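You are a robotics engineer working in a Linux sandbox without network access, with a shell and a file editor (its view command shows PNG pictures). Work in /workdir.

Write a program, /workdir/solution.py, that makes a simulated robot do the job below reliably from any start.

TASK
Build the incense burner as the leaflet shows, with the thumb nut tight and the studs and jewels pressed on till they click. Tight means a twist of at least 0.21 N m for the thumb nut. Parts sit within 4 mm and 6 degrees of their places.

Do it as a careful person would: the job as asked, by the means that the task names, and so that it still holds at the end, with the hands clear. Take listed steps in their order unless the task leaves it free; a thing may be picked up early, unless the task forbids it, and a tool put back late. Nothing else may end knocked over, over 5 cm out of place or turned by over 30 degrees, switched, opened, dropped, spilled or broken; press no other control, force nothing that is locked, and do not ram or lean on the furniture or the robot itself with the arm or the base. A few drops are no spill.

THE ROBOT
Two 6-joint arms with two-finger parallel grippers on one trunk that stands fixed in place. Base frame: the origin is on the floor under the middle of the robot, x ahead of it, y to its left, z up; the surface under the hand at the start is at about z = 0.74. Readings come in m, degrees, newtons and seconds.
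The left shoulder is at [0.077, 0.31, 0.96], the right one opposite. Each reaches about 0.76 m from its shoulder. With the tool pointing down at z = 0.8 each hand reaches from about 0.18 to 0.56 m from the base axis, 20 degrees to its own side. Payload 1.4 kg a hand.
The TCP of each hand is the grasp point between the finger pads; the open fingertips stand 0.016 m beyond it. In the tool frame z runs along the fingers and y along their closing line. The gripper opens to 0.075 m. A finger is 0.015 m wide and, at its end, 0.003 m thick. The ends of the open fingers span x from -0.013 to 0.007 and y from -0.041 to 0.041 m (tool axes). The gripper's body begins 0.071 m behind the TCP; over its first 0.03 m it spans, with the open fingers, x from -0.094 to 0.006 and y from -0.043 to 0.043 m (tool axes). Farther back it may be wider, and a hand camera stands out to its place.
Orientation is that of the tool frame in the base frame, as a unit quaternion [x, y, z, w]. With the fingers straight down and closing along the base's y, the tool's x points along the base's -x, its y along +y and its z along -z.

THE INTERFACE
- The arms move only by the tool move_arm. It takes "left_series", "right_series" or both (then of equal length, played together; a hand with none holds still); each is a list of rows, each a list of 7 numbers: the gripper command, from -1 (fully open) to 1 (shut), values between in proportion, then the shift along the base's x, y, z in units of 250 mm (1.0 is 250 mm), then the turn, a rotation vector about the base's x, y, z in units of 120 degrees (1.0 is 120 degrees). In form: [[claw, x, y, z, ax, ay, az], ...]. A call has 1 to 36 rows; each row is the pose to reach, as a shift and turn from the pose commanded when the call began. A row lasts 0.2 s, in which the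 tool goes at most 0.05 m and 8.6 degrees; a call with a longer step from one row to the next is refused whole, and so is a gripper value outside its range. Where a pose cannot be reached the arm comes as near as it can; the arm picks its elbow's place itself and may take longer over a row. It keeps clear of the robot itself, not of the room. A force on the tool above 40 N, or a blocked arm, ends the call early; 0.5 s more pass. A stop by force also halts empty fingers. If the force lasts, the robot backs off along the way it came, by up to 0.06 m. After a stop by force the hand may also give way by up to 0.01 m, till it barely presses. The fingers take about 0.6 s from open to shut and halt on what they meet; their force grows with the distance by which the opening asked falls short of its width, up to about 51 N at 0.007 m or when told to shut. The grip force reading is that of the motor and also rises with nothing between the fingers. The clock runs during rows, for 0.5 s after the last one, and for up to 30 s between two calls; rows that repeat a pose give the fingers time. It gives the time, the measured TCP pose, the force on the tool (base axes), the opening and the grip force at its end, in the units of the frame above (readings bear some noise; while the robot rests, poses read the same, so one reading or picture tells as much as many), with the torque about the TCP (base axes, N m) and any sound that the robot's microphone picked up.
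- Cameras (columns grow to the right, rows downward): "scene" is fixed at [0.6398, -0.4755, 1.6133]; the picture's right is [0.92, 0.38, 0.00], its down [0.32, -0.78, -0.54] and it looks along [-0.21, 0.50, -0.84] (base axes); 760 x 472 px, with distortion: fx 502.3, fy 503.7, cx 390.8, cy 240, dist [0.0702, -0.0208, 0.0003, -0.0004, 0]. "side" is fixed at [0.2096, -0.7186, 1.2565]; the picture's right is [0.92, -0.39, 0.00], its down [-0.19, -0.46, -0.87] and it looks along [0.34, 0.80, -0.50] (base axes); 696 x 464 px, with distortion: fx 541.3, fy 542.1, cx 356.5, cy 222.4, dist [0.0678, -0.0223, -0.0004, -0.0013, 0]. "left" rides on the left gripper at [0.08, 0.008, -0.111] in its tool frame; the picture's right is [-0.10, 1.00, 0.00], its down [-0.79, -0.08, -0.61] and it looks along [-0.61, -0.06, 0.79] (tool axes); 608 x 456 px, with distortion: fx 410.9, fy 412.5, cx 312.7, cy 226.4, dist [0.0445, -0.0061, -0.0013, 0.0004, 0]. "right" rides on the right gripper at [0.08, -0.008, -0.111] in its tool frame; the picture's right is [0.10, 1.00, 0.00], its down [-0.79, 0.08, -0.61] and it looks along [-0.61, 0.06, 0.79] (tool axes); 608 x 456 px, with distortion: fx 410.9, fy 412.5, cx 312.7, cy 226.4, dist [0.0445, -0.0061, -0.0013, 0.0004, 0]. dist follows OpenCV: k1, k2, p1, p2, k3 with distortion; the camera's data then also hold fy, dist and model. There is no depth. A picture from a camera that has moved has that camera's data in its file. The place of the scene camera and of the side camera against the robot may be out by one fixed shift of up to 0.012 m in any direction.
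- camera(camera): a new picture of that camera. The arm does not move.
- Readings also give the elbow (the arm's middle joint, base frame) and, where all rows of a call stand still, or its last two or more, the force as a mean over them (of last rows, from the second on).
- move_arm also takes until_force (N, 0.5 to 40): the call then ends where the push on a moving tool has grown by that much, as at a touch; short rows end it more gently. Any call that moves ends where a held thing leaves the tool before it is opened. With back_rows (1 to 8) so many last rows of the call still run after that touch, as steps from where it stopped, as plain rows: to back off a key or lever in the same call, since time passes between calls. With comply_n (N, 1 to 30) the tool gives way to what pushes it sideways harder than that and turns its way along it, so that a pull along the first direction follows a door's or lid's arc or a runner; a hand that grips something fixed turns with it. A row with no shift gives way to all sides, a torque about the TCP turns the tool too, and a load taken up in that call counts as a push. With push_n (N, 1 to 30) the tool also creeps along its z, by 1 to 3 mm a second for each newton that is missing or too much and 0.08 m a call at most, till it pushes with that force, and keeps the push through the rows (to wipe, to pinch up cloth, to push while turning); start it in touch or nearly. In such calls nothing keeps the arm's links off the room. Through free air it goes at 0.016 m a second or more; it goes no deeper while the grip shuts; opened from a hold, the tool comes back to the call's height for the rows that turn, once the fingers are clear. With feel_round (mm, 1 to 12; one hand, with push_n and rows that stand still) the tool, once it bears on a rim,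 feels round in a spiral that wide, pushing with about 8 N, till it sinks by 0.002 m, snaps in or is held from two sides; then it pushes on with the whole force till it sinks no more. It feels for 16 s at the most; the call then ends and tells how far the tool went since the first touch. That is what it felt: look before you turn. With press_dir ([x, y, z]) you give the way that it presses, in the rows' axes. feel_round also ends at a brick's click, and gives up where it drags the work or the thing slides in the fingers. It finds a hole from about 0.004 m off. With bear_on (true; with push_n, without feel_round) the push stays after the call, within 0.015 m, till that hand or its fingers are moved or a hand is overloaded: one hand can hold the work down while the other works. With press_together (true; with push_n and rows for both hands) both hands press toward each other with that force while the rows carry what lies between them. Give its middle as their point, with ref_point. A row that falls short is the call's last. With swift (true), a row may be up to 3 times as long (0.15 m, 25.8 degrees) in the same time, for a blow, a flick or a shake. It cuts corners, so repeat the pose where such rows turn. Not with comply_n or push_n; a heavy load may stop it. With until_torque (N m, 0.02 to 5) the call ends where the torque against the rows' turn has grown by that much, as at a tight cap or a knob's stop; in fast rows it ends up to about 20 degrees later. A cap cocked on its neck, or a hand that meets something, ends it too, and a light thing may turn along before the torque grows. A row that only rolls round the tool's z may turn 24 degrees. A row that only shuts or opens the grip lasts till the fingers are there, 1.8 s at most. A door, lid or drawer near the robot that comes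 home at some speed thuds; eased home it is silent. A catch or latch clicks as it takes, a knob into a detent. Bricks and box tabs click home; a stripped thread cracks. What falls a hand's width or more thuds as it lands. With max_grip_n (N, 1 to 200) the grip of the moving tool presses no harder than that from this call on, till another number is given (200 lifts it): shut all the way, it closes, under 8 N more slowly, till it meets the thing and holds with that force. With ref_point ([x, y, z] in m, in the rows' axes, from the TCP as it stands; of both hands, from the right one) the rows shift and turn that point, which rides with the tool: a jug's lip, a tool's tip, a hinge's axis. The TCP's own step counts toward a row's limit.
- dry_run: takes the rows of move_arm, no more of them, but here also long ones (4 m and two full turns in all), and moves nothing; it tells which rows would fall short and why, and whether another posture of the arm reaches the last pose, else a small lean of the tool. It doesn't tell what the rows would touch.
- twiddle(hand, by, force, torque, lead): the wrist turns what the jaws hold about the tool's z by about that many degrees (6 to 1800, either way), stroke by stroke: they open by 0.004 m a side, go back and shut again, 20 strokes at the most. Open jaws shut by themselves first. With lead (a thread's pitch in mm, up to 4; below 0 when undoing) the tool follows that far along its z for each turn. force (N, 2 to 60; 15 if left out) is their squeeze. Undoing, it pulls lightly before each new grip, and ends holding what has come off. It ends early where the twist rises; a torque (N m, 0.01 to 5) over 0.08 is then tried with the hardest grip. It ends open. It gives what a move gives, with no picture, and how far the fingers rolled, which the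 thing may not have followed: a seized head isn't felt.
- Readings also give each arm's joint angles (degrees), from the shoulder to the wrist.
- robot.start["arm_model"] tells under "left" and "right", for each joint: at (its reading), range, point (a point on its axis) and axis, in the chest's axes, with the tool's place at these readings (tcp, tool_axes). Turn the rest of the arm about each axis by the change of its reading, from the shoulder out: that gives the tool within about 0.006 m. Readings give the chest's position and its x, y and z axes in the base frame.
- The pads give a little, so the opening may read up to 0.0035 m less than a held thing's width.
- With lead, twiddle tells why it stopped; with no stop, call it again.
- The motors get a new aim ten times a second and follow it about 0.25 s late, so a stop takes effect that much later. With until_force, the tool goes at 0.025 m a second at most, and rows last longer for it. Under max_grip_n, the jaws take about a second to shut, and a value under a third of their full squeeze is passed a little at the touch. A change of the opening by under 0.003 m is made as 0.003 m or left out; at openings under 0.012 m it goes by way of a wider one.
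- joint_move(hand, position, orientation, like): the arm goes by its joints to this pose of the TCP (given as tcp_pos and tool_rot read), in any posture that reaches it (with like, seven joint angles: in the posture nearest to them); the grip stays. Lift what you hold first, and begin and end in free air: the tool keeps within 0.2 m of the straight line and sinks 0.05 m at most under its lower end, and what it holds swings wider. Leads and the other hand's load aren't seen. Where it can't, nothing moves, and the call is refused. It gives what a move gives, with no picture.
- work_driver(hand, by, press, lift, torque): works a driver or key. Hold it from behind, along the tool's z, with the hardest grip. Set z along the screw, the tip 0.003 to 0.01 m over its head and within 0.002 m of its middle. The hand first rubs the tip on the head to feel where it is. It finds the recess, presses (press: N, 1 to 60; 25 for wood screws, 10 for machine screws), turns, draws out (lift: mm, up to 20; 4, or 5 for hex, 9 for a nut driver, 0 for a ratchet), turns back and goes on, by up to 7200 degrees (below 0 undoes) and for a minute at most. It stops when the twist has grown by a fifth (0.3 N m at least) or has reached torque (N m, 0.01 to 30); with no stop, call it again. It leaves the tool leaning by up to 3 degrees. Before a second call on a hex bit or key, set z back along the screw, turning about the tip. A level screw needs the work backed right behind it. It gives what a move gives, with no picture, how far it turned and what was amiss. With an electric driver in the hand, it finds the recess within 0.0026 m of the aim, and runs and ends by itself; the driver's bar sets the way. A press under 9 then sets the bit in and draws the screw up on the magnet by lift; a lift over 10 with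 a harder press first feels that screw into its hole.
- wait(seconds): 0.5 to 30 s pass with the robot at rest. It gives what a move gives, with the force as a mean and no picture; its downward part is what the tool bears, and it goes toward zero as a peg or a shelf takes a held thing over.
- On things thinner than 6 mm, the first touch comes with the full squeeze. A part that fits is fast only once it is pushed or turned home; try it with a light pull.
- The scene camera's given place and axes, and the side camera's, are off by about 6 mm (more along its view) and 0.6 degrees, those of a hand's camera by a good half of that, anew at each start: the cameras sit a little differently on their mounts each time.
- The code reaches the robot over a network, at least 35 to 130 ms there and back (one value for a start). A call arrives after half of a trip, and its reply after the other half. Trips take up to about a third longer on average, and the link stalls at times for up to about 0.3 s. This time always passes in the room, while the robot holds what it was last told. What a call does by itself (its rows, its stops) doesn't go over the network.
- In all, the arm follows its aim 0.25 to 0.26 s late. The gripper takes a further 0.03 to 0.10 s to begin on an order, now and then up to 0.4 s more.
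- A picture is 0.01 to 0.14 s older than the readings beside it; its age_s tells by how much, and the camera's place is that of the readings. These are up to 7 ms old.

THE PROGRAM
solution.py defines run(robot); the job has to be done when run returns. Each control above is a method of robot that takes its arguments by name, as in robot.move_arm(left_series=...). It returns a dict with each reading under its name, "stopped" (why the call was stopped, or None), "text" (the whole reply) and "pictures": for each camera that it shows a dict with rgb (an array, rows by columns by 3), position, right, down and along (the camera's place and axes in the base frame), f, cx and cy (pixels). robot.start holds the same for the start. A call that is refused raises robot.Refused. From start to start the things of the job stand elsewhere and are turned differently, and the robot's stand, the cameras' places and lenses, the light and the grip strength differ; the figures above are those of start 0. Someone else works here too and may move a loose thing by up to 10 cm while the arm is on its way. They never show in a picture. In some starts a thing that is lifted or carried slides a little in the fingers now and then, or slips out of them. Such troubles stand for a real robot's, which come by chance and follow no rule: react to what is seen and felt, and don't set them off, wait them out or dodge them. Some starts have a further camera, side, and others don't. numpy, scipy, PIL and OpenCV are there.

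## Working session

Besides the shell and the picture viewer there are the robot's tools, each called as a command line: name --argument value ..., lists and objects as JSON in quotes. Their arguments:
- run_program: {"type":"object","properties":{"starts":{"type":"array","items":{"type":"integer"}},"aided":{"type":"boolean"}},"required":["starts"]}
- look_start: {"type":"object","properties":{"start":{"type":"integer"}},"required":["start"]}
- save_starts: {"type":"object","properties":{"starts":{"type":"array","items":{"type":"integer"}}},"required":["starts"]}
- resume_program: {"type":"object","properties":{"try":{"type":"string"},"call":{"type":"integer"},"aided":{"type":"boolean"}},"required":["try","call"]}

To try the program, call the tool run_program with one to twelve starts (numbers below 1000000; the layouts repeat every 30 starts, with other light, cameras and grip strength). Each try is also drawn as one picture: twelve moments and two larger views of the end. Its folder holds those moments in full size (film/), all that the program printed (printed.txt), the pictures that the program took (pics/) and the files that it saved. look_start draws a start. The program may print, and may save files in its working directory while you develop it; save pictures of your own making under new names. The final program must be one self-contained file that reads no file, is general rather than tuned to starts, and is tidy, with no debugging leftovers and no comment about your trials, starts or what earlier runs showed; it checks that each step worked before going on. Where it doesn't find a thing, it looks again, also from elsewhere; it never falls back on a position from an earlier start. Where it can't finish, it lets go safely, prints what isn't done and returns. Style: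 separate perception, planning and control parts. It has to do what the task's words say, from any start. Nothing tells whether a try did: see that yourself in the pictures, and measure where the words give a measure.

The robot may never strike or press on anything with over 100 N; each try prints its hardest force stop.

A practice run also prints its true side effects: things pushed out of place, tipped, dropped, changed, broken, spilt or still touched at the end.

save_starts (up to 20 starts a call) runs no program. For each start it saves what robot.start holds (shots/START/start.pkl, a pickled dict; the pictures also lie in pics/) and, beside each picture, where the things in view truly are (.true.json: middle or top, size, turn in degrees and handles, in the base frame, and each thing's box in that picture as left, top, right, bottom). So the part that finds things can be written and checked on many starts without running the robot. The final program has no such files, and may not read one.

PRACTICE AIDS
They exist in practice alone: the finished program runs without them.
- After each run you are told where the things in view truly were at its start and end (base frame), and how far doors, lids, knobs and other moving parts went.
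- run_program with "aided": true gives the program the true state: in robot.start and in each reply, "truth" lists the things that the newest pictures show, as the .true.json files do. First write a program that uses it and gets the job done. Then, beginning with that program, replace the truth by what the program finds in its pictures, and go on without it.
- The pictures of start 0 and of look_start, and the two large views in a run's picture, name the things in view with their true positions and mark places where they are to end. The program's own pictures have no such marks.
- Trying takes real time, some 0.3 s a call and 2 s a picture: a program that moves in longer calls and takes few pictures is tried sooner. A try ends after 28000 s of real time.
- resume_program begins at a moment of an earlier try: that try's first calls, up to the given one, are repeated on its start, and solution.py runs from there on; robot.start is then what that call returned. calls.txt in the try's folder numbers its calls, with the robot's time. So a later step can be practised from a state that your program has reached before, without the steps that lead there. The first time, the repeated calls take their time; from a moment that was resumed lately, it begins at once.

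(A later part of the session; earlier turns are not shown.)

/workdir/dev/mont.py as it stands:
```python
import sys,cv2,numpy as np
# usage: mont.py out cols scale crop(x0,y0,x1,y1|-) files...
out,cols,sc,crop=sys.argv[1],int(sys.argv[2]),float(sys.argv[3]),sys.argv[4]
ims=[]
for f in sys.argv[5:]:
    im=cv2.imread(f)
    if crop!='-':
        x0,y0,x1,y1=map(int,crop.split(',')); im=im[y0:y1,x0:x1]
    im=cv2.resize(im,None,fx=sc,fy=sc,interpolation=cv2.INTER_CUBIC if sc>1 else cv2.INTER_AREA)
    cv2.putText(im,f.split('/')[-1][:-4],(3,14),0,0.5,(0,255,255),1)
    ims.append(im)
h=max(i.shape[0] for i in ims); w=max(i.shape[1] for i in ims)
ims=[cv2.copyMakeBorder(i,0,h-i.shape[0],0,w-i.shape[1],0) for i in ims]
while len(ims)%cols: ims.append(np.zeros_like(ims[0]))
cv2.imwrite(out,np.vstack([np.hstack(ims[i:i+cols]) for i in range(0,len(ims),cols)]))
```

View /workdir/dev/v.png

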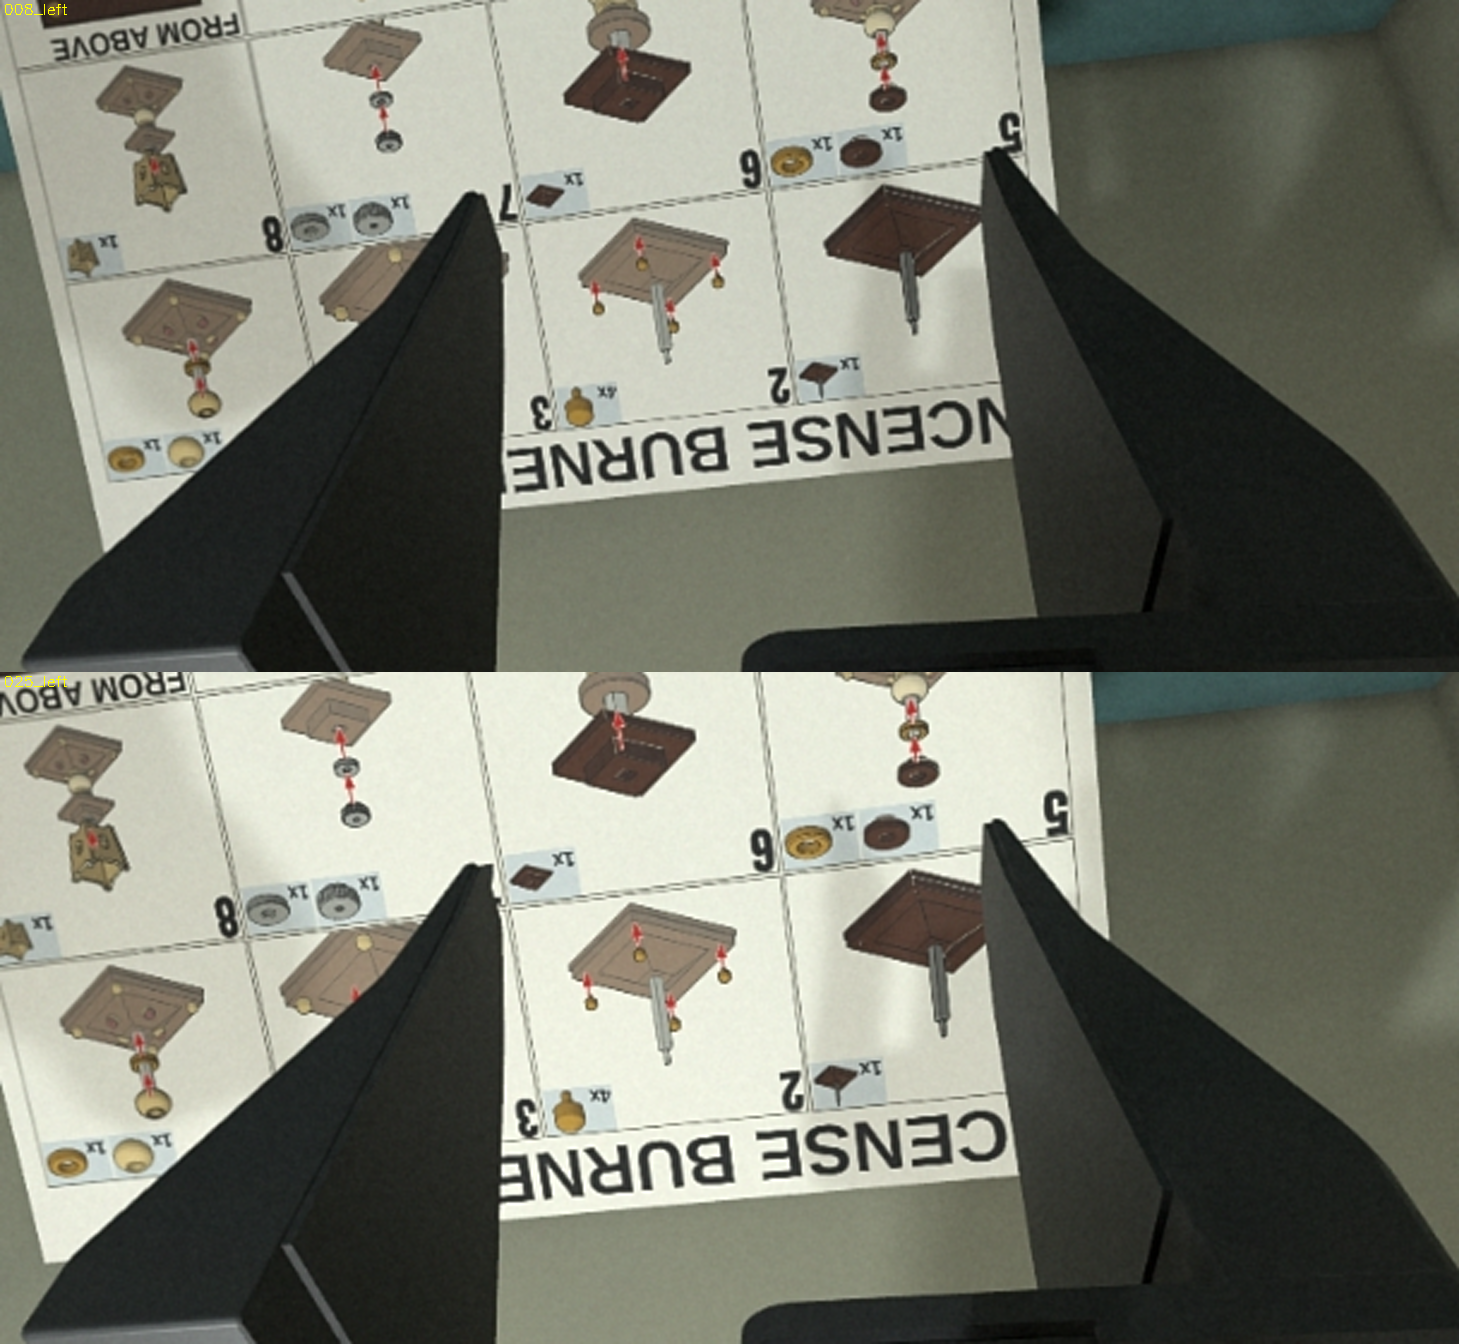

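```bash
cd /workdir && cat > dev/kin_check.py <<'E'
import pickle,numpy as np
from scipy.spatial.transform import Rotation as Rot
np.set_printoptions(precision=4,suppress=True)
def fk_all(m,q):
    R=np.eye(3);t=np.zeros(3);pts=[];axs=[]
    for i in range(7):
        a=np.array(m['axis'][i]);p=np.array(m['point'][i])
        pts.append(R@p+t);axs.append(R@a)
        if not a.any(): continue
        r=Rot.from_rotvec(a/np.linalg.norm(a)*(q[i]-m['at'][i]),degrees=True).as_matrix()
        t=t+R@(p-r@p);R=R@r
    return R@np.array(m['tcp'])+t,R@np.array(m['tool_axes']).T,np.array(pts),np.array(axs)
for s in [0,1,7]:
  d=pickle.load(open(f'shots/{s}/start.pkl','rb'))
  for h in ['left','right']:
    p,R,pts,axs=fk_all(d['arm_model'][h],[0,0,0,90,0,90,0])
    print(s,h,p); 
    if s==0: print(R);print(np.hstack([pts,axs]))
d=pickle.load(open(f'shots/0/start.pkl','rb'))
for tag,c,r,l in pickle.load(open('runs/003_start0/log.pkl','rb')):
    p,R,_,_=fk_all(d['arm_model']['left'],l['left_joint angles'])
    Rm=Rot.from_quat(l['left_tool_rot']).as_matrix()
    pic=r['pictures']['left']
    print(p+l['chest position']-l['left_tcp_pos'],Rot.from_matrix(R@Rm.T).as_rotvec(degrees=True),Rm.T@(pic['position']-l['left_tcp_pos']),Rm.T@pic['right'],Rm.T@pic['along'])
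print(r['truth'], r['taken'], {k:v for k,v in pic.items() if k!='rgb'})
E
python3 dev/kin_check.py
```

```text
0 left [0.5653 0.3    0.28  ]
[[ 0.0001 -0.      1.    ]
 [ 0.0001  1.     -0.    ]
 [-1.     -0.      0.0001]]
[[ 0.06    0.3    -0.0409  0.      0.     -1.    ]
 [ 0.0801  0.3     0.     -0.      0.9999  0.    ]
 [ 0.0801  0.3     0.      0.      0.      0.    ]
 [ 0.08    0.3     0.264  -0.      0.9999  0.    ]
 [ 0.325   0.3     0.324  -0.      0.9999  0.    ]
 [ 0.399   0.3     0.3635 -0.0001 -0.      1.    ]
 [ 0.4343  0.3     0.324  -1.      0.     -0.0001]]
0 right [ 0.5654 -0.3001  0.28  ]
[[-0.      0.0001  1.    ]
 [ 0.0001  1.     -0.0001]
 [-1.      0.0001 -0.0001]]
[[ 0.06   -0.3    -0.0409  0.      0.      1.    ]
 [ 0.08   -0.3     0.      0.      1.      0.    ]
 [ 0.08   -0.3     0.      0.      0.      0.    ]
 [ 0.08   -0.3     0.264   0.      1.      0.    ]
 [ 0.325  -0.3     0.324   0.      1.      0.    ]
 [ 0.3991 -0.3001  0.3634 -0.      0.     -1.    ]
 [ 0.4343 -0.3     0.324   1.     -0.0001 -0.0001]]
1 left [0.5653 0.3    0.28  ]
1 right [ 0.5653 -0.3     0.28  ]
7 left [0.5652 0.3    0.2799]
7 right [ 0.5653 -0.3     0.28  ]
[-0.      0.0002 -0.0002] [-0.0475  0.021   0.0878] [ 0.0805  0.0092 -0.111 ] [-0.0966  0.9953  0.0007] [-0.6103 -0.0598  0.79  ]
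[-0.0003  0.0003  0.0004] [-0.0893 -0.0489  0.0066] [ 0.0811  0.0095 -0.1114] [-0.0982  0.9951  0.0012] [-0.6089 -0.0611  0.7909]
[-0.0001  0.0001  0.0004] [ 0.0038 -0.1096  0.0259] [ 0.0809  0.0088 -0.1124] [-0.0984  0.9951  0.0005] [-0.6128 -0.0611  0.7879]
[0.0002 0.0006 0.0003] [-0.0033  0.0456  0.0583] [ 0.0806  0.0095 -0.1113] [-0.0982  0.9952  0.    ] [-0.6085 -0.06    0.7913]
[ 0.0001 -0.      0.    ] [ 0.0077  0.0205 -0.1038] [ 0.0805  0.0095 -0.1111] [-0.0995  0.995  -0.0001] [-0.6092 -0.0609  0.7906]
[0.0004 0.0003 0.0004] [ 0.0178 -0.1572 -0.0073] [ 0.0813  0.0093 -0.1101] [-0.0983  0.9951 -0.0004] [-0.6071 -0.0597  0.7925]
[-0.0001  0.0001  0.0001] [-0.0006 -0.1105  0.022 ] [ 0.0813  0.0091 -0.1113] [-0.0977  0.9952  0.0003] [-0.6097 -0.0601  0.7904]
[0.     0.0004 0.    ] [0.0988 0.0024 0.0161] [ 0.0805  0.0092 -0.1112] [-0.0988  0.9951 -0.0015] [-0.6111 -0.0596  0.7894]
[0.0002 0.0002 0.0005] [-0.0081 -0.0852 -0.0531] [ 0.0807  0.0094 -0.1109] [-0.0981  0.9952  0.0004] [-0.6107 -0.0605  0.7895]
[{'name': 'burner foot', 'centre': [0.5, 0.018, 0.822], 'size': [0.144, 0.144, 0.164], 'yaw': -90.0, 'tilt': 0, 'foot_top_z': [0.74, 0.904]}, {'name': 'brass band', 'centre': [0.386, 0.267, 0.745], 'size': [0.038, 0.036, 0.01], 'yaw': -54.0, 'tilt': 0, 'foot_top_z': [0.74, 0.75]}, {'name': 'turned bead', 'centre': [0.473, 0.218, 0.756], 'size': [0.048, 0.046, 0.032], 'yaw': 84.0, 'tilt': 0, 'foot_top_z': [0.74, 0.772]}, {'name': 'brass band', 'centre': [0.468, 0.153, 0.745], 'size': [0.038, 0.036, 0.01], 'yaw': -20.0, 'tilt': 0, 'foot_top_z': [0.74, 0.75]}, {'name': 'flared neck', 'centre': [0.617, 0.318, 0.752], 'size': [0.056, 0.053, 0.024], 'yaw': -56.0, 'tilt': 0, 'foot_top_z': [0.74, 0.764]}, {'name': 'square capital', 'centre': [0.562, 0.174, 0.753], 'size': [0.084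, 0.084, 0.026], 'yaw': -98.0, 'tilt': 0, 'foot_top_z': [0.74, 0.766]}, {'name': 'thick washer', 'centre': [0.47, 0.327, 0.743], 'size': [0.026, 0.025, 0.006], 'yaw': -98.0, 'tilt': 0, 'foot_top_z': [0.74, 0.746]}, {'name': 'burner body', 'centre': [0.483, -0.287, 0.79], 'size': [0.087, 0.087, 0.1], 'yaw': 172.0, 'tilt': 0, 'foot_top_z': [0.74, 0.84]}, {'name': 'brass liner', 'centre': [0.687, -0.225, 0.758], 'size': [0.088, 0.088, 0.036], 'yaw': -71.0, 'tilt': 0, 'foot_top_z': [0.74, 0.776]}, {'name': 'iron grate', 'centre': [0.323, -0.145, 0.75], 'size': [0.042, 0.042, 0.021], 'yaw': -74.0, 'tilt': 0, 'foot_top_z': [0.74, 0.761]}, {'name': 'pierced lid', 'centre': [0.621, -0.117, 0.766], 'size': [0.061, 0.061, 0.053], 'yaw': 13.0, 'tilt': 0, 'foot_top_z': [0.74, 0.793]}, {'name': 'thumb nut', 'centre': [0.395, 0.191, 0.747], 'size': [0.029, 0.029, 0.015], 'yaw': -48.0, 'tilt': 0, 'foot_top_z': [0.74, 0.755]}, {'name': 'brass corner stud', 'centre': [0.463, -0.119, 0.749], 'size': [0.014, 0.014, 0.022], 'yaw': -60.0, 'tilt': 145, 'foot_top_z': [0.736, 0.763]}, {'name': 'red jewel', 'centre': [0.344, 0.075, 0.746], 'size': [0.016, 0.015, 0.012], 'yaw': 11.0, 'tilt': 0, 'foot_top_z': [0.74, 0.752]}, {'name': 'brass corner stud', 'centre': [0.629, -0.023, 0.749], 'size': [0.014, 0.014, 0.022], 'yaw': 75.0, 'tilt': 145, 'foot_top_z': [0.736, 0.763]}, {'name': 'red jewel', 'centre': [0.339, -0.205, 0.746], 'size': [0.016, 0.015, 0.012], 'yaw': -173.0, 'tilt': 0, 'foot_top_z': [0.74, 0.752]}]  {'position': array([0.5131, 0.2289, 0.9328]), 'right': array([0.0925, 0.9948, 0.043 ]), 'down': array([ 0.4422, -0.0797,  0.8933]), 'along': array([ 0.8921, -0.0636, -0.4473]), 'f': 410.9, 'cx': 312.7, 'cy': 226.4, 'fy': 412.5, 'dist': array([ 0.0445, -0.0061, -0.0013,  0.0004,  0.    ]),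 'model': 'radial', 'age_s': 0.035}
```

```bash
cd /workdir && cat > dev/base0.py <<'E'
import numpy as np, pickle, time, math
from scipy.spatial.transform import Rotation as Rot
np.set_printoptions(precision=4,suppress=True,linewidth=200)
DOWN=np.diag([-1.,1,-1])
def Rz(a):
    c,s=math.cos(math.radians(a)),math.sin(math.radians(a)); return np.array([[c,-s,0],[s,c,0],[0,0,1.]])
def Ry(a):
    c,s=math.cos(math.radians(a)),math.sin(math.radians(a)); return np.array([[c,0,s],[0,1.,0],[-s,0,c]])
def Rx(a):
    c,s=math.cos(math.radians(a)),math.sin(math.radians(a)); return np.array([[1.,0,0],[0,c,-s],[0,s,c]])
HOME=np.array([[0,0,1.],[0,1,0],[-1,0,0]])
LO=np.array([-148,-88,20,-88,-88,-118.]);HI=np.array([148,118,175,88,88,118.])
L1,L2,DL=0.264,math.hypot(.245,.06),math.degrees(math.atan2(.06,.245))
BY={'left':0.3,'right':-0.3}
def ik(h,p,R):
    W=p-0.1663*R[:,2]-0.044*R[:,0]
    az=math.degrees(math.atan2(W[1]-BY[h],W[0]-.06))
    z=Rz(-az)@R[:,2]
    yaw=math.degrees(math.asin(np.clip(z[1],-1,1)));ph=math.degrees(math.atan2(-z[2],z[0]))
    M=(Rz(az)@Ry(ph)@Rz(yaw)@HOME).T@R
    roll=math.degrees(math.atan2(M[1,0],M[0,0]))
    r=math.hypot(W[0]-.06,W[1]-BY[h])-.02-.074*math.cos(math.radians(ph)); hh=W[2]-.96+.074*math.sin(math.radians(ph))
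    c=(r*r+hh*hh-L1*L1-L2*L2)/(2*L1*L2)
    if abs(c)>1: return None
    b=math.acos(c)
    q2=math.degrees(math.atan2(r,hh)-math.atan2(L2*math.sin(b),L1+L2*c)); q4=math.degrees(b)+DL
    return np.array([az,q2,q4,ph-(q2+q4-90),yaw,roll])
def margin(q): return -99 if q is None else min((q-LO).min(),(HI-q).min())
def fk(h,q):
    A=Rz(q[0]);p=np.array([.06,BY[h],.96])+A@[.02,0,0]
    A=A@Ry(q[1]);p=p+A@[0,0,L1]
    A=A@Ry(q[2]-90);p=p+A@[.245,0,.06]
    A=A@Ry(q[3]);p=p+A@[.074,0,0]
    A=A@Rz(q[4])@HOME@Rz(q[5]);return p+A@[.044,0,.1663],A
def toq(h,j):
    s=-1 if h=='left' else 1
    return np.array([s*j[0],j[1],j[3],j[4],s*(90-j[5]),s*j[6]])
def tool(az,tilt): return Rz(az)@Ry(-tilt)@DOWN
def bearing(h,p): return math.degrees(math.atan2(p[1]-BY[h],p[0]-.06))
class Bot:
    def __init__(s,robot):
        s.r=robot; s.last=robot.start; s.claw={'left':-1,'right':-1}; s.log=[]; s.truth=robot.start.get('truth')
    def pose(s,h):
        return np.array(s.last[h+'_tcp_pos']),Rot.from_quat(s.last[h+'_tool_rot']).as_matrix()
    def send(s,h,rows,**kw):
        rows=[[float(x) for x in r] for r in rows]
        s.last=s.r.move_arm(**{h+'_series':rows},**kw)
        return s.last
    def rel(s,h,d,rv=(0,0,0),claw=None,hold=1,step=0.045,astep=8,**kw):
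        d=np.array(d,float); rv=np.array(rv,float)
        if claw is not None: s.claw[h]=claw
        n=max(1,int(np.ceil(max(np.linalg.norm(d)/step,np.linalg.norm(rv)/astep))))
        rows=[[s.claw[h],*(d*(i+1)/n/0.25),*(rv*(i+1)/n/120)] for i in range(n)]
        rows+=[rows[-1]]*hold
        return s.send(h,rows,**kw)
    def report(s,h,p,R):
        p0,R0=s.pose(h)
        print(h,'err',np.round((p0-p)*1000,1),np.round(Rot.from_matrix(R0@R.T).as_rotvec(degrees=True),2),s.last['stopped'],s.last[h+'_force'],s.last[h+'_joint angles'])
    def go(s,h,p,R,it=1,**kw):
        for i in range(it):
            p0,R0=s.pose(h)
            s.rel(h,np.array(p)-p0,Rot.from_matrix(R@R0.T).as_rotvec(degrees=True),**kw)
            s.report(h,p,R)
    def jgo(s,h,p,R):
        p=np.array(p,float);q1=ik(h,p,R); assert margin(q1)>0,(p,q1)
        while True:
            p0,R0=s.pose(h);q0=toq(h,s.last[h+'_joint angles'])
            for n in range(1,200):
                P=[(p0,R0)]+[fk(h,q0+(q1-q0)*(i+1)/n) for i in range(n)]
                if all(np.linalg.norm(a[0]-b[0])<.04 and Rot.from_matrix(a[1].T@b[1]).magnitude()<.135 for a,b in zip(P,P[1:])): break
            rows=[[s.claw[h],*((a-p0)/.25),*(Rot.from_matrix(b@R0.T).as_rotvec(degrees=True)/120)] for a,b in P[1:]]
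            s.send(h,rows[:16]+[rows[:16][-1]])
            if len(rows)<=16 or s.last['stopped']: break
        s.report(h,p,R)
    def pic(s,c,tag=''):
        r=s.r.camera(camera=c)
        s.log.append((tag,c,r,{k:v for k,v in s.last.items() if k!='pictures'}))
        return r
    def save(s): pickle.dump(s.log,open('log.pkl','wb'))
E
cat > dev/reach.py <<'E'
exec(open('dev/base0.py').read())
d=pickle.load(open('shots/0/start.pkl','rb'))
for h in BY:
    p=np.array(d[h+'_tcp_pos']);R=Rot.from_quat(d[h+'_tool_rot']).as_matrix()
    print(ik(h,p,R),toq(h,d[h+'_joint angles']),fk(h,ik(h,p,R))[0]-p)
for z in [0.755,0.8,0.92,1.0,1.05]:
    print('z',z,'  az:',list(range(0,136,15)))
    for t in [-75,-60,-45,-36,-25,-15,0,15,25,35,45]:
        row=[]
        for az in range(0,136,15):
            ok=[r for r in np.arange(.1,.8,.005) if margin(ik('right',np.array([.06+r,-.3,z]),tool(az,t)))>4]
            row.append('%2d-%2d'%(min(ok)*100,max(ok)*100) if ok else '  -  ')
        print('%4d'%t,' '.join(row))
E
python3 dev/reach.py
```

```text
[29.2947  5.0767 92.6075 81.7703  0.7456 28.8399] [29.3  5.1 92.6 81.7  0.7 28.9] [-0. -0.  0.]
[27.79   10.3363 96.4937 73.1643  0.2562 27.9046] [27.8 10.3 96.6 73.1  0.2 27.9] [-0.  0.  0.]
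z 0.755   az: [0, 15, 30, 45, 60, 75, 90, 105, 120, 135]
 -75 10-13 10-13 10-14 10-16 10-19 10-24 10-33 10-51 10-42 10-27
 -60 10-19 10-20 10-21 10-24 10-28 10-34 10-44 10-53 10-54 10-30
 -45 10-26 10-27 10-29 10-31 10-36 10-42 10-48 10-55 10-61 10-30
 -36 10-31 10-32 10-33 10-36 10-40 10-45 10-50 10-55 10-60 10-29
 -25 10-37 10-37 10-39 10-41 10-44 10-47 10-51 10-55 10-59 18-26
 -15 10-42 10-42 10-43 10-45 10-47 10-49 10-52 10-55 13-57 17-21
   0 10-48 10-49 10-49 10-50 10-50 10-51 11-53 12-54 13-38   -  
  15 13-55 13-55 13-54 13-54 12-54 12-53 11-53 11-52   -     -  
  25 18-59 18-59 17-58 16-57 14-56 12-54 10-52 23-51   -     -  
  35 22-63 22-63 20-62 18-60 14-58 10-55 16-52   -     -     -  
  45 26-67 25-66 23-65 19-63 11-59 15-55 27-51   -     -     -  
z 0.8   az: [0, 15, 30, 45, 60, 75, 90, 105, 120, 135]
 -75 10-12 10-12 10-13 10-15 10-17 10-22 10-31 10-52 10-42 10-27
 -60 10-17 10-18 10-19 10-22 10-26 10-33 10-44 10-54 10-54 10-30
 -45 10-24 10-25 10-27 10-29 10-34 10-41 10-48 10-55 10-61 10-30
 -36 10-29 10-30 10-31 10-34 10-38 10-44 10-50 10-55 10-60 10-29
 -25 10-35 10-36 10-37 10-40 10-43 10-47 10-51 10-55 10-59 16-26
 -15 10-41 10-41 10-42 10-44 10-46 10-49 10-52 10-54 10-57 15-21
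   0 10-48 10-48 10-48 10-49 10-50 10-51 10-52 10-53 10-38 11-11
  15 10-54 10-54 10-54 10-54 10-53 10-53 10-52 10-52   -     -  
  25 15-59 15-58 14-58 12-57 10-55 10-54 10-52 23-50   -     -  
  35 20-63 20-62 18-61 15-60 10-57 10-54 16-51   -     -     -  
  45 25-67 25-66 22-65 17-62 11-59 15-55 27-50   -     -     -  
z 0.92   az: [0, 15, 30, 45, 60, 75, 90, 105, 120, 135]
 -75   -     -     -     -     -     -   10-14 10-52 10-42 10-27
 -60   -     -     -     -     -   10-16 10-34 10-53 10-54 10-30
 -45 10-10 10-10 10-11 10-14 10-20 10-30 10-42 10-53 10-59 10-30
 -36 10-15 10-16 10-18 10-21 10-27 10-35 10-44 10-52 10-58 10-29
 -25 10-24 10-24 10-26 10-29 10-34 10-40 10-46 10-51 10-56 10-26
 -15 10-32 10-32 10-34 10-36 10-39 10-42 10-46 10-50 10-54 10-21
   0 10-43 10-43 10-43 10-44 10-45 10-46 10-47 10-48 10-38 10-11
  15 10-51 10-51 10-50 10-50 10-49 10-48 10-47 10-45   -     -  
  25 10-55 10-55 10-54 10-53 10-52 10-49 10-46 23-41   -     -  
  35 10-60 10-59 10-58 10-56 10-54 10-51 16-45   -     -     -  
  45 11-64 10-64 10-62 10-60 11-56 15-52 27-42   -     -     -  
z 1.0   az: [0, 15, 30, 45, 60, 75, 90, 105, 120, 135]
 -75   -     -     -     -     -     -     -     -   21-42 18-27
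 -60   -     -     -     -     -     -     -   25-48 19-54 17-30
 -45   -     -     -     -     -     -     -   20-47 17-57 16-30
 -36   -     -     -     -     -     -     -   19-46 17-55 16-29
 -25   -     -     -     -     -     -   21-33 18-44 16-51 16-26
 -15   -     -     -     -     -     -   18-35 17-42 16-47 16-21
   0 13-32 13-32 14-32 14-33 15-34 16-35 17-36 18-37 19-38   -  
  15 10-45 10-45 10-45 11-44 13-42 15-39 19-34   -     -     -  
  25 10-51 10-51 10-50 11-49 13-46 17-41 25-30   -     -     -  
  35 10-56 10-56 10-54 12-52 15-49 19-43   -     -     -     -  
  45 10-61 10-60 12-59 14-56 17-52 22-44   -     -     -     -  
z 1.05   az: [0, 15, 30, 45, 60, 75, 90, 105, 120, 135]
 -75   -     -     -     -     -     -     -     -   26-42 21-27
 -60   -     -     -     -     -     -     -     -   24-54 20-30
 -45   -     -     -     -     -     -     -     -   23-54 20-30
 -36   -     -     -     -     -     -     -     -   23-50 20-29
 -25   -     -     -     -     -     -     -     -   24-44 21-26
 -15   -     -     -     -     -     -     -     -   29-35   -  
   0   -     -     -     -     -     -     -     -     -     -  
  15 15-39 16-38 17-37 20-34   -     -     -     -     -     -  
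  25 11-47 12-47 13-46 16-43 22-37   -     -     -     -     -  
  35 10-53 10-52 13-51 16-49 21-43   -     -     -     -     -  
  45 10-58 11-57 13-56 17-53 22-48   -     -     -     -     -  
```

```bash
cd /workdir && cat > dev/viewplan.py <<'E'
HP=np.array([[x,y,z] for x,z in [(0,.016),(-.02,-.03),(0,-.071),(-.094,-.071),(-.094,-.1),(-.05,-.071),(-.08,-.17),(0,-.17)] for y in (-.045,0,.045)]+[[.095,0,-.111],[.08,0,-.095],[.04,0,-.111]])
def plan_view(h,target,dirn,dist,seed=0,cone=15,zmin=.80,obst=()):
    rng=np.random.default_rng(seed);best=None
    target=np.array(target,float);dirn=np.array(dirn,float)/np.linalg.norm(dirn)
    cam=np.array([.08,.008*np.sign(BY[h]),-.111])
    for i in range(6000):
        v=dirn+rng.normal(size=3)*np.radians(cone)/1.5; v/=np.linalg.norm(v)
        a=np.radians(rng.uniform(20,30));t=np.array([-np.sin(a),rng.uniform(-.1,.1),np.cos(a)]);t/=np.linalg.norm(t)
        R=(Rot.from_rotvec(v*rng.uniform(0,6.283))*Rot.align_vectors([v],[t])[0]).as_matrix()
        dd=dist*rng.uniform(1,1.6)
        p=target-v*dd-R@cam
        if margin(ik(h,p,R))<5: continue
        P=p+HP@R.T
        if P[:,2].min()<zmin or ((P-[.67,0,.74])@[-.87,0,.5]).min()<.02: continue
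        if any(((np.hypot(P[:,0]-o[0],P[:,1]-o[1])<o[2])&(P[:,2]<o[3])).any() for o in obst): continue
        c=dd/dist+np.degrees(np.arccos(v@dirn))/cone*.2
        if best is None or c<best[0]: best=(c,p,R)
    return best
E
cat > dev/e2.py <<'E'
def run(robot):
    b=Bot(robot)
    obst=[(.5,.018,.06,.94),(.483,-.287,.1,.87),(.5,.018,.12,.80),(.621,-.117,.07,.82),(.687,-.225,.08,.81)]
    def view(h,t,d,dist,tag,**kw):
        v=plan_view(h,t,d,dist,obst=obst,**kw)
        print(tag,v and v[0])
        if not v: return
        p,R=b.pose(h)
        b.jgo(h,[.42,BY[h]*.8,1.0],tool(0,20))
        q=ik(h,v[1],v[2]);q[1]-=12
        b.jgo(h,*fk(h,q))
        b.jgo(h,v[1],v[2]); b.pic(h,tag)
        b.jgo(h,*fk(h,q))
    for z,x in [(0.945,0.80),(0.865,0.755),(0.79,0.71)]:
        for y in [0.22,0.0]:
            view('left',[x,y,z],[.87,0,-.5],.19,'leaf',cone=25)
    b.jgo('left',[.3,.4,1.0],tool(0,20))
    view('right',[.5,.018,.80],[.5,.7,-.5],.25,'foot')
    view('right',[.5,.018,.76],[0,.1,-1],.3,'foottop')
    view('right',[.46,-.0,.76],[.6,.3,-.7],.16,'footc')
    view('right',[.5,.018,.88],[.6,.6,-.3],.15,'rod')
    view('right',[.463,-.119,.749],[.6,0,-.7],.14,'stud',zmin=.775)
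    view('right',[.339,-.205,.749],[.6,0,-.7],.14,'jewel',zmin=.775)
    view('right',[.483,-.287,.79],[.8,0,-.5],.2,'body')
    view('right',[.483,-.287,.79],[.0,0,-1],.22,'body')
    view('right',[.621,-.117,.766],[.6,.5,-.6],.16,'lid')
    view('right',[.687,-.225,.766],[.6,.5,-.6],.16,'liner')
    b.jgo('right',[.3,-.4,1.0],tool(0,20))
    view('left',[.562,.174,.75],[.6,-.5,-.6],.16,'cap')
    view('left',[.617,.318,.75],[.7,0,-.4],.14,'neck',zmin=.775)
    view('left',[.43,.22,.75],[.7,0,-.7],.16,'bead',zmin=.79)
    view('left',[.395,.191,.75],[.7,-.3,-.5],.14,'nut',zmin=.78)
    b.jgo('left',[.3,.4,1.0],tool(0,20))
    b.jgo('right',[.33,-.42,1.0],tool(-22,10)); b.pic('side');b.pic('right')
    b.rel('right',[0,0,0],claw=1); b.pic('side');b.pic('right');print(b.last['text'])
    b.jgo('right',[.33,-.42,1.0],tool(-112,0)); b.pic('side')
    b.rel('right',[0,0,0],claw=0); b.pic('side');b.pic('right');print(b.last['text'])
    b.save()
E
cat dev/base0.py dev/viewplan.py dev/e2.py > solution.py
```

```text
(no output)
```

run_program --starts '[0]' --aided true

```text
start 0: the program ran to its end; ended at 196 s after 117 calls; force stops 0; side effects: none; picture: runs/004_start0/film.png
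truly, at the start (base frame, m): burner foot middle [0.5, 0.018, 0.822], turned -90.0 degrees; brass band middle [0.386, 0.267, 0.745], turned -54.0 degrees; turned bead middle [0.473, 0.218, 0.756], turned 84.0 degrees; brass band middle [0.468, 0.153, 0.745], turned -20.0 degrees; flared neck middle [0.617, 0.318, 0.752], turned -56.0 degrees; square capital middle [0.562, 0.174, 0.753], turned -98.0 degrees; thick washer middle [0.47, 0.327, 0.743], turned -98.0 degrees; burner body middle [0.483, -0.287, 0.79], turned 172.0 degrees; brass liner middle [0.687, -0.225, 0.758], turned -71.0 degrees; iron grate middle [0.323, -0.145, 0.75], turned -74.0 degrees; pierced lid middle [0.621, -0.117, 0.766], turned 13.0 degrees; thumb nut middle [0.395, 0.191, 0.747], turned -48.0 degrees; brass corner stud middle [0.463, -0.119, 0.749], turned -60.0 degrees; red jewel middle [0.344, 0.075, 0.746], turned 11.0 degrees; brass corner stud middle [0.629, -0.023, 0.749], turned 75.0 degrees; red jewel middle [0.339, -0.205, 0.746], turned -173.0 degrees
truly, at the end (base frame, m): burner foot middle [0.5, 0.018, 0.822], turned -90.0 degrees; brass band middle [0.386, 0.267, 0.745], turned -54.0 degrees; turned bead middle [0.473, 0.218, 0.756], turned 84.0 degrees; brass band middle [0.468, 0.153, 0.745], turned -20.0 degrees; flared neck middle [0.617, 0.318, 0.752], turned -56.0 degrees; square capital middle [0.562, 0.174, 0.753], turned -98.0 degrees; thick washer middle [0.47, 0.327, 0.743], turned -98.0 degrees; burner body middle [0.483, -0.287, 0.79], turned 172.0 degrees; brass liner middle [0.687, -0.225, 0.758], turned -71.0 degrees; iron grate middle [0.323, -0.145, 0.75], turned -74.0 degrees; pierced lid middle [0.621, -0.117, 0.766], turned 13.0 degrees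; thumb nut middle [0.395, 0.191, 0.747], turned -48.0 degrees; brass corner stud middle [0.463, -0.119, 0.749], turned -60.0 degrees; red jewel middle [0.344, 0.075, 0.746], turned 11.0 degrees; brass corner stud middle [0.629, -0.023, 0.749], turned 75.0 degrees; red jewel middle [0.339, -0.205, 0.746], turned -173.0 degrees
]
nut 1.2268744995182952
left err [-0.8 -1.7  3.4] [-0.02 -0.15  0.11] None [-1.1, 0.7, -0.4] [10.2, 11.4, 0.0, 86.5, 62.1, 93.5, 9.6]
left err [ 2.   1.2 -1.7] [0.24 0.55 0.33] None [0.9, -0.5, -0.4] [14.7, 3.8, 0.0, 137.8, -6.8, 86.0, -2.1]
left err [-1.5  0.1 -0.2] [ 0.07 -0.8   0.04] None [-2.3, 1.7, 0.2] [15.1, 14.6, 0.0, 139.6, -8.6, 86.0, -2.2]
left err [ 1.9 -0.8 -3.3] [ 0.12  0.41 -0.33] None [0.1, -0.2, -1.2] [14.9, 4.1, 0.0, 138.0, -7.4, 85.5, -2.4]
left err [0.5 2.2 0.2] [0.05 0.19 0.36] None [0.1, 0.2, -0.6] [-24.3, -10.3, 0.0, 109.0, 63.0, 82.2, -22.6]
right err [ 0.1 -0.1  1.4] [-0.17 -0.02  0.11] None [0.2, 0.3, -1.0] [-23.8, 5.5, 0.0, 93.1, 71.3, 89.8, -2.0]
t: 191.1
left_tcp_pos: [0.3005, 0.4022, 1.0002]
left_tool_rot: [-0.003, 0.985, 0.001, 0.172]
left_force: [-0.5, -0.3, -0.7]
left_mean force: [-0.11, -0.51, -0.57]
left_wrist_torque: [0.04, -0.03, 0.04]
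left_finger_gap: 0.0749
left_grasp_force: 0.1
left_joint angles: [-24.2, -10.3, 0.0, 109.0, 63.0, 82.2, -22.6]
left_elbow: [0.0348, 0.2889, 1.22]
right_tcp_pos: [0.3302, -0.4212, 1.0012]
right_tool_rot: [0.191, 0.978, -0.018, 0.085]
right_force: [1.1, -0.3, 0.5]
right_mean force: [0.6, -0.12, 0.32]
right_wrist_torque: [0.01, 0.01, 0.01]
right_finger_gap: 0.0
right_grasp_force: 39.8
right_joint angles: [-24.0, 5.8, 0.0, 92.8, 71.5, 89.9, -1.8]
right_elbow: [0.103, -0.3189, 1.2229]
right joints allow a turn about the tool's z of: [120.0, -120.0]
chest position: [0.0, 0.0002, 0.9601]
chest axes: [[1.0, 0.0, 0.0], [0.0, 1.0, 0.0], [0.0, 0.0, 1.0]]
right err [ 1.  -0.2  0.5] [-0.25 -0.03  0.24] None [-1.0, 0.3, 0.4] [-32.2, 6.4, 0.0, 93.2, 80.3, 90.2, 79.5]
t: 195.6
left_tcp_pos: [0.3005, 0.4022, 1.0002]
left_tool_rot: [-0.003, 0.985, 0.001, 0.172]
left_force: [0.3, -0.7, -0.5]
left_mean force: [0.33, -0.5, -0.53]
left_wrist_torque: [0.01, 0.0, 0.01]
left_finger_gap: 0.0749
left_grasp_force: 0.0
left_joint angles: [-24.3, -10.3, 0.0, 109.0, 63.0, 82.2, -22.6]
left_elbow: [0.0348, 0.2889, 1.22]
right_tcp_pos: [0.3313, -0.4205, 1.0003]
right_tool_rot: [0.829, 0.56, 0.0, -0.001]
right_force: [0.4, -0.2, 0.5]
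right_mean force: [0.43, -0.25, 0.02]
right_wrist_torque: [-0.01, -0.03, 0.01]
right_finger_gap: 0.0381
right_grasp_force: 0.2
right_joint angles: [-32.3, 6.6, 0.0, 92.9, 80.5, 90.0, 79.5]
right_elbow: [0.1033, -0.3269, 1.2221]
right joints allow a turn about the tool's z of: [30.0, -210.0]
chest position: [0.0, 0.0002, 0.9601]
chest axes: [[1.0, 0.0, 0.0], [0.0, 1.0, 0.0], [0.0, 0.0, 1.0]]
```

```bash
cd /workdir; ls runs; ls runs/004*/pics/*.png | xargs -n1 basename | tr '\n' ' '; grep -v err runs/004*/printed.txt | head -22
```

```text
003_start0
004_start0
000_left.png 000_right.png 000_scene.png 000_side.png 006_left.png 014_left.png 020_left.png 027_left.png 033_left.png 040_left.png 049_right.png 055_right.png 062_right.png 069_right.png 075_right.png 081_right.png 087_right.png 093_right.png 099_right.png 105_right.png 112_left.png 118_left.png 124_left.png 129_left.png 134_side.png 135_right.png 137_side.png 138_right.png 140_side.png 142_side.png 143_right.png leaf 1.018862677355329
leaf 1.0869399363389123
leaf 1.0150578995647586
leaf 1.0606390324148296
leaf 1.0333796268536604
leaf 1.1036145049116515
foot 1.0380695151395314
foottop 1.1520822712691228
footc 1.3715206942696723
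rod 1.4249897229352546
stud 1.3170466685437068
jewel 1.174285006643547
body 1.3259777504214423
body 1.0607448035419047
lid 1.3317657215279832
liner 1.367001635726634
cap 1.3199401461630735
neck 1.1856873405325292
bead 1.1725757966199575
nut 1.2268744995182952
t: 191.1
left_tcp_pos: [0.3005, 0.4022, 1.0002]
```

```bash
cd /workdir/runs/004_start0/pics; python3 /workdir/dev/mont.py /workdir/dev/v.png 2 1.6 0,0,608,300 006_left.png 014_left.png 020_left.png 027_left.png 033_left.png 040_left.png; python3 -c "
import cv2
cv2.imwrite('/workdir/dev/v.png',cv2.imread('/workdir/dev/v.png')[::-1,::-1])"
python3 /workdir/dev/mont.py /workdir/dev/v2.png 4 1.3 120,0,500,320 049_right.png 055_right.png 062_right.png 069_right.png 075_right.png 081_right.png 087_right.png 093_right.png 099_right.png 105_right.png 112_left.png 118_left.png 124_left.png 129_left.png 138_right.png 143_right.png
```

```text
(no output)
```

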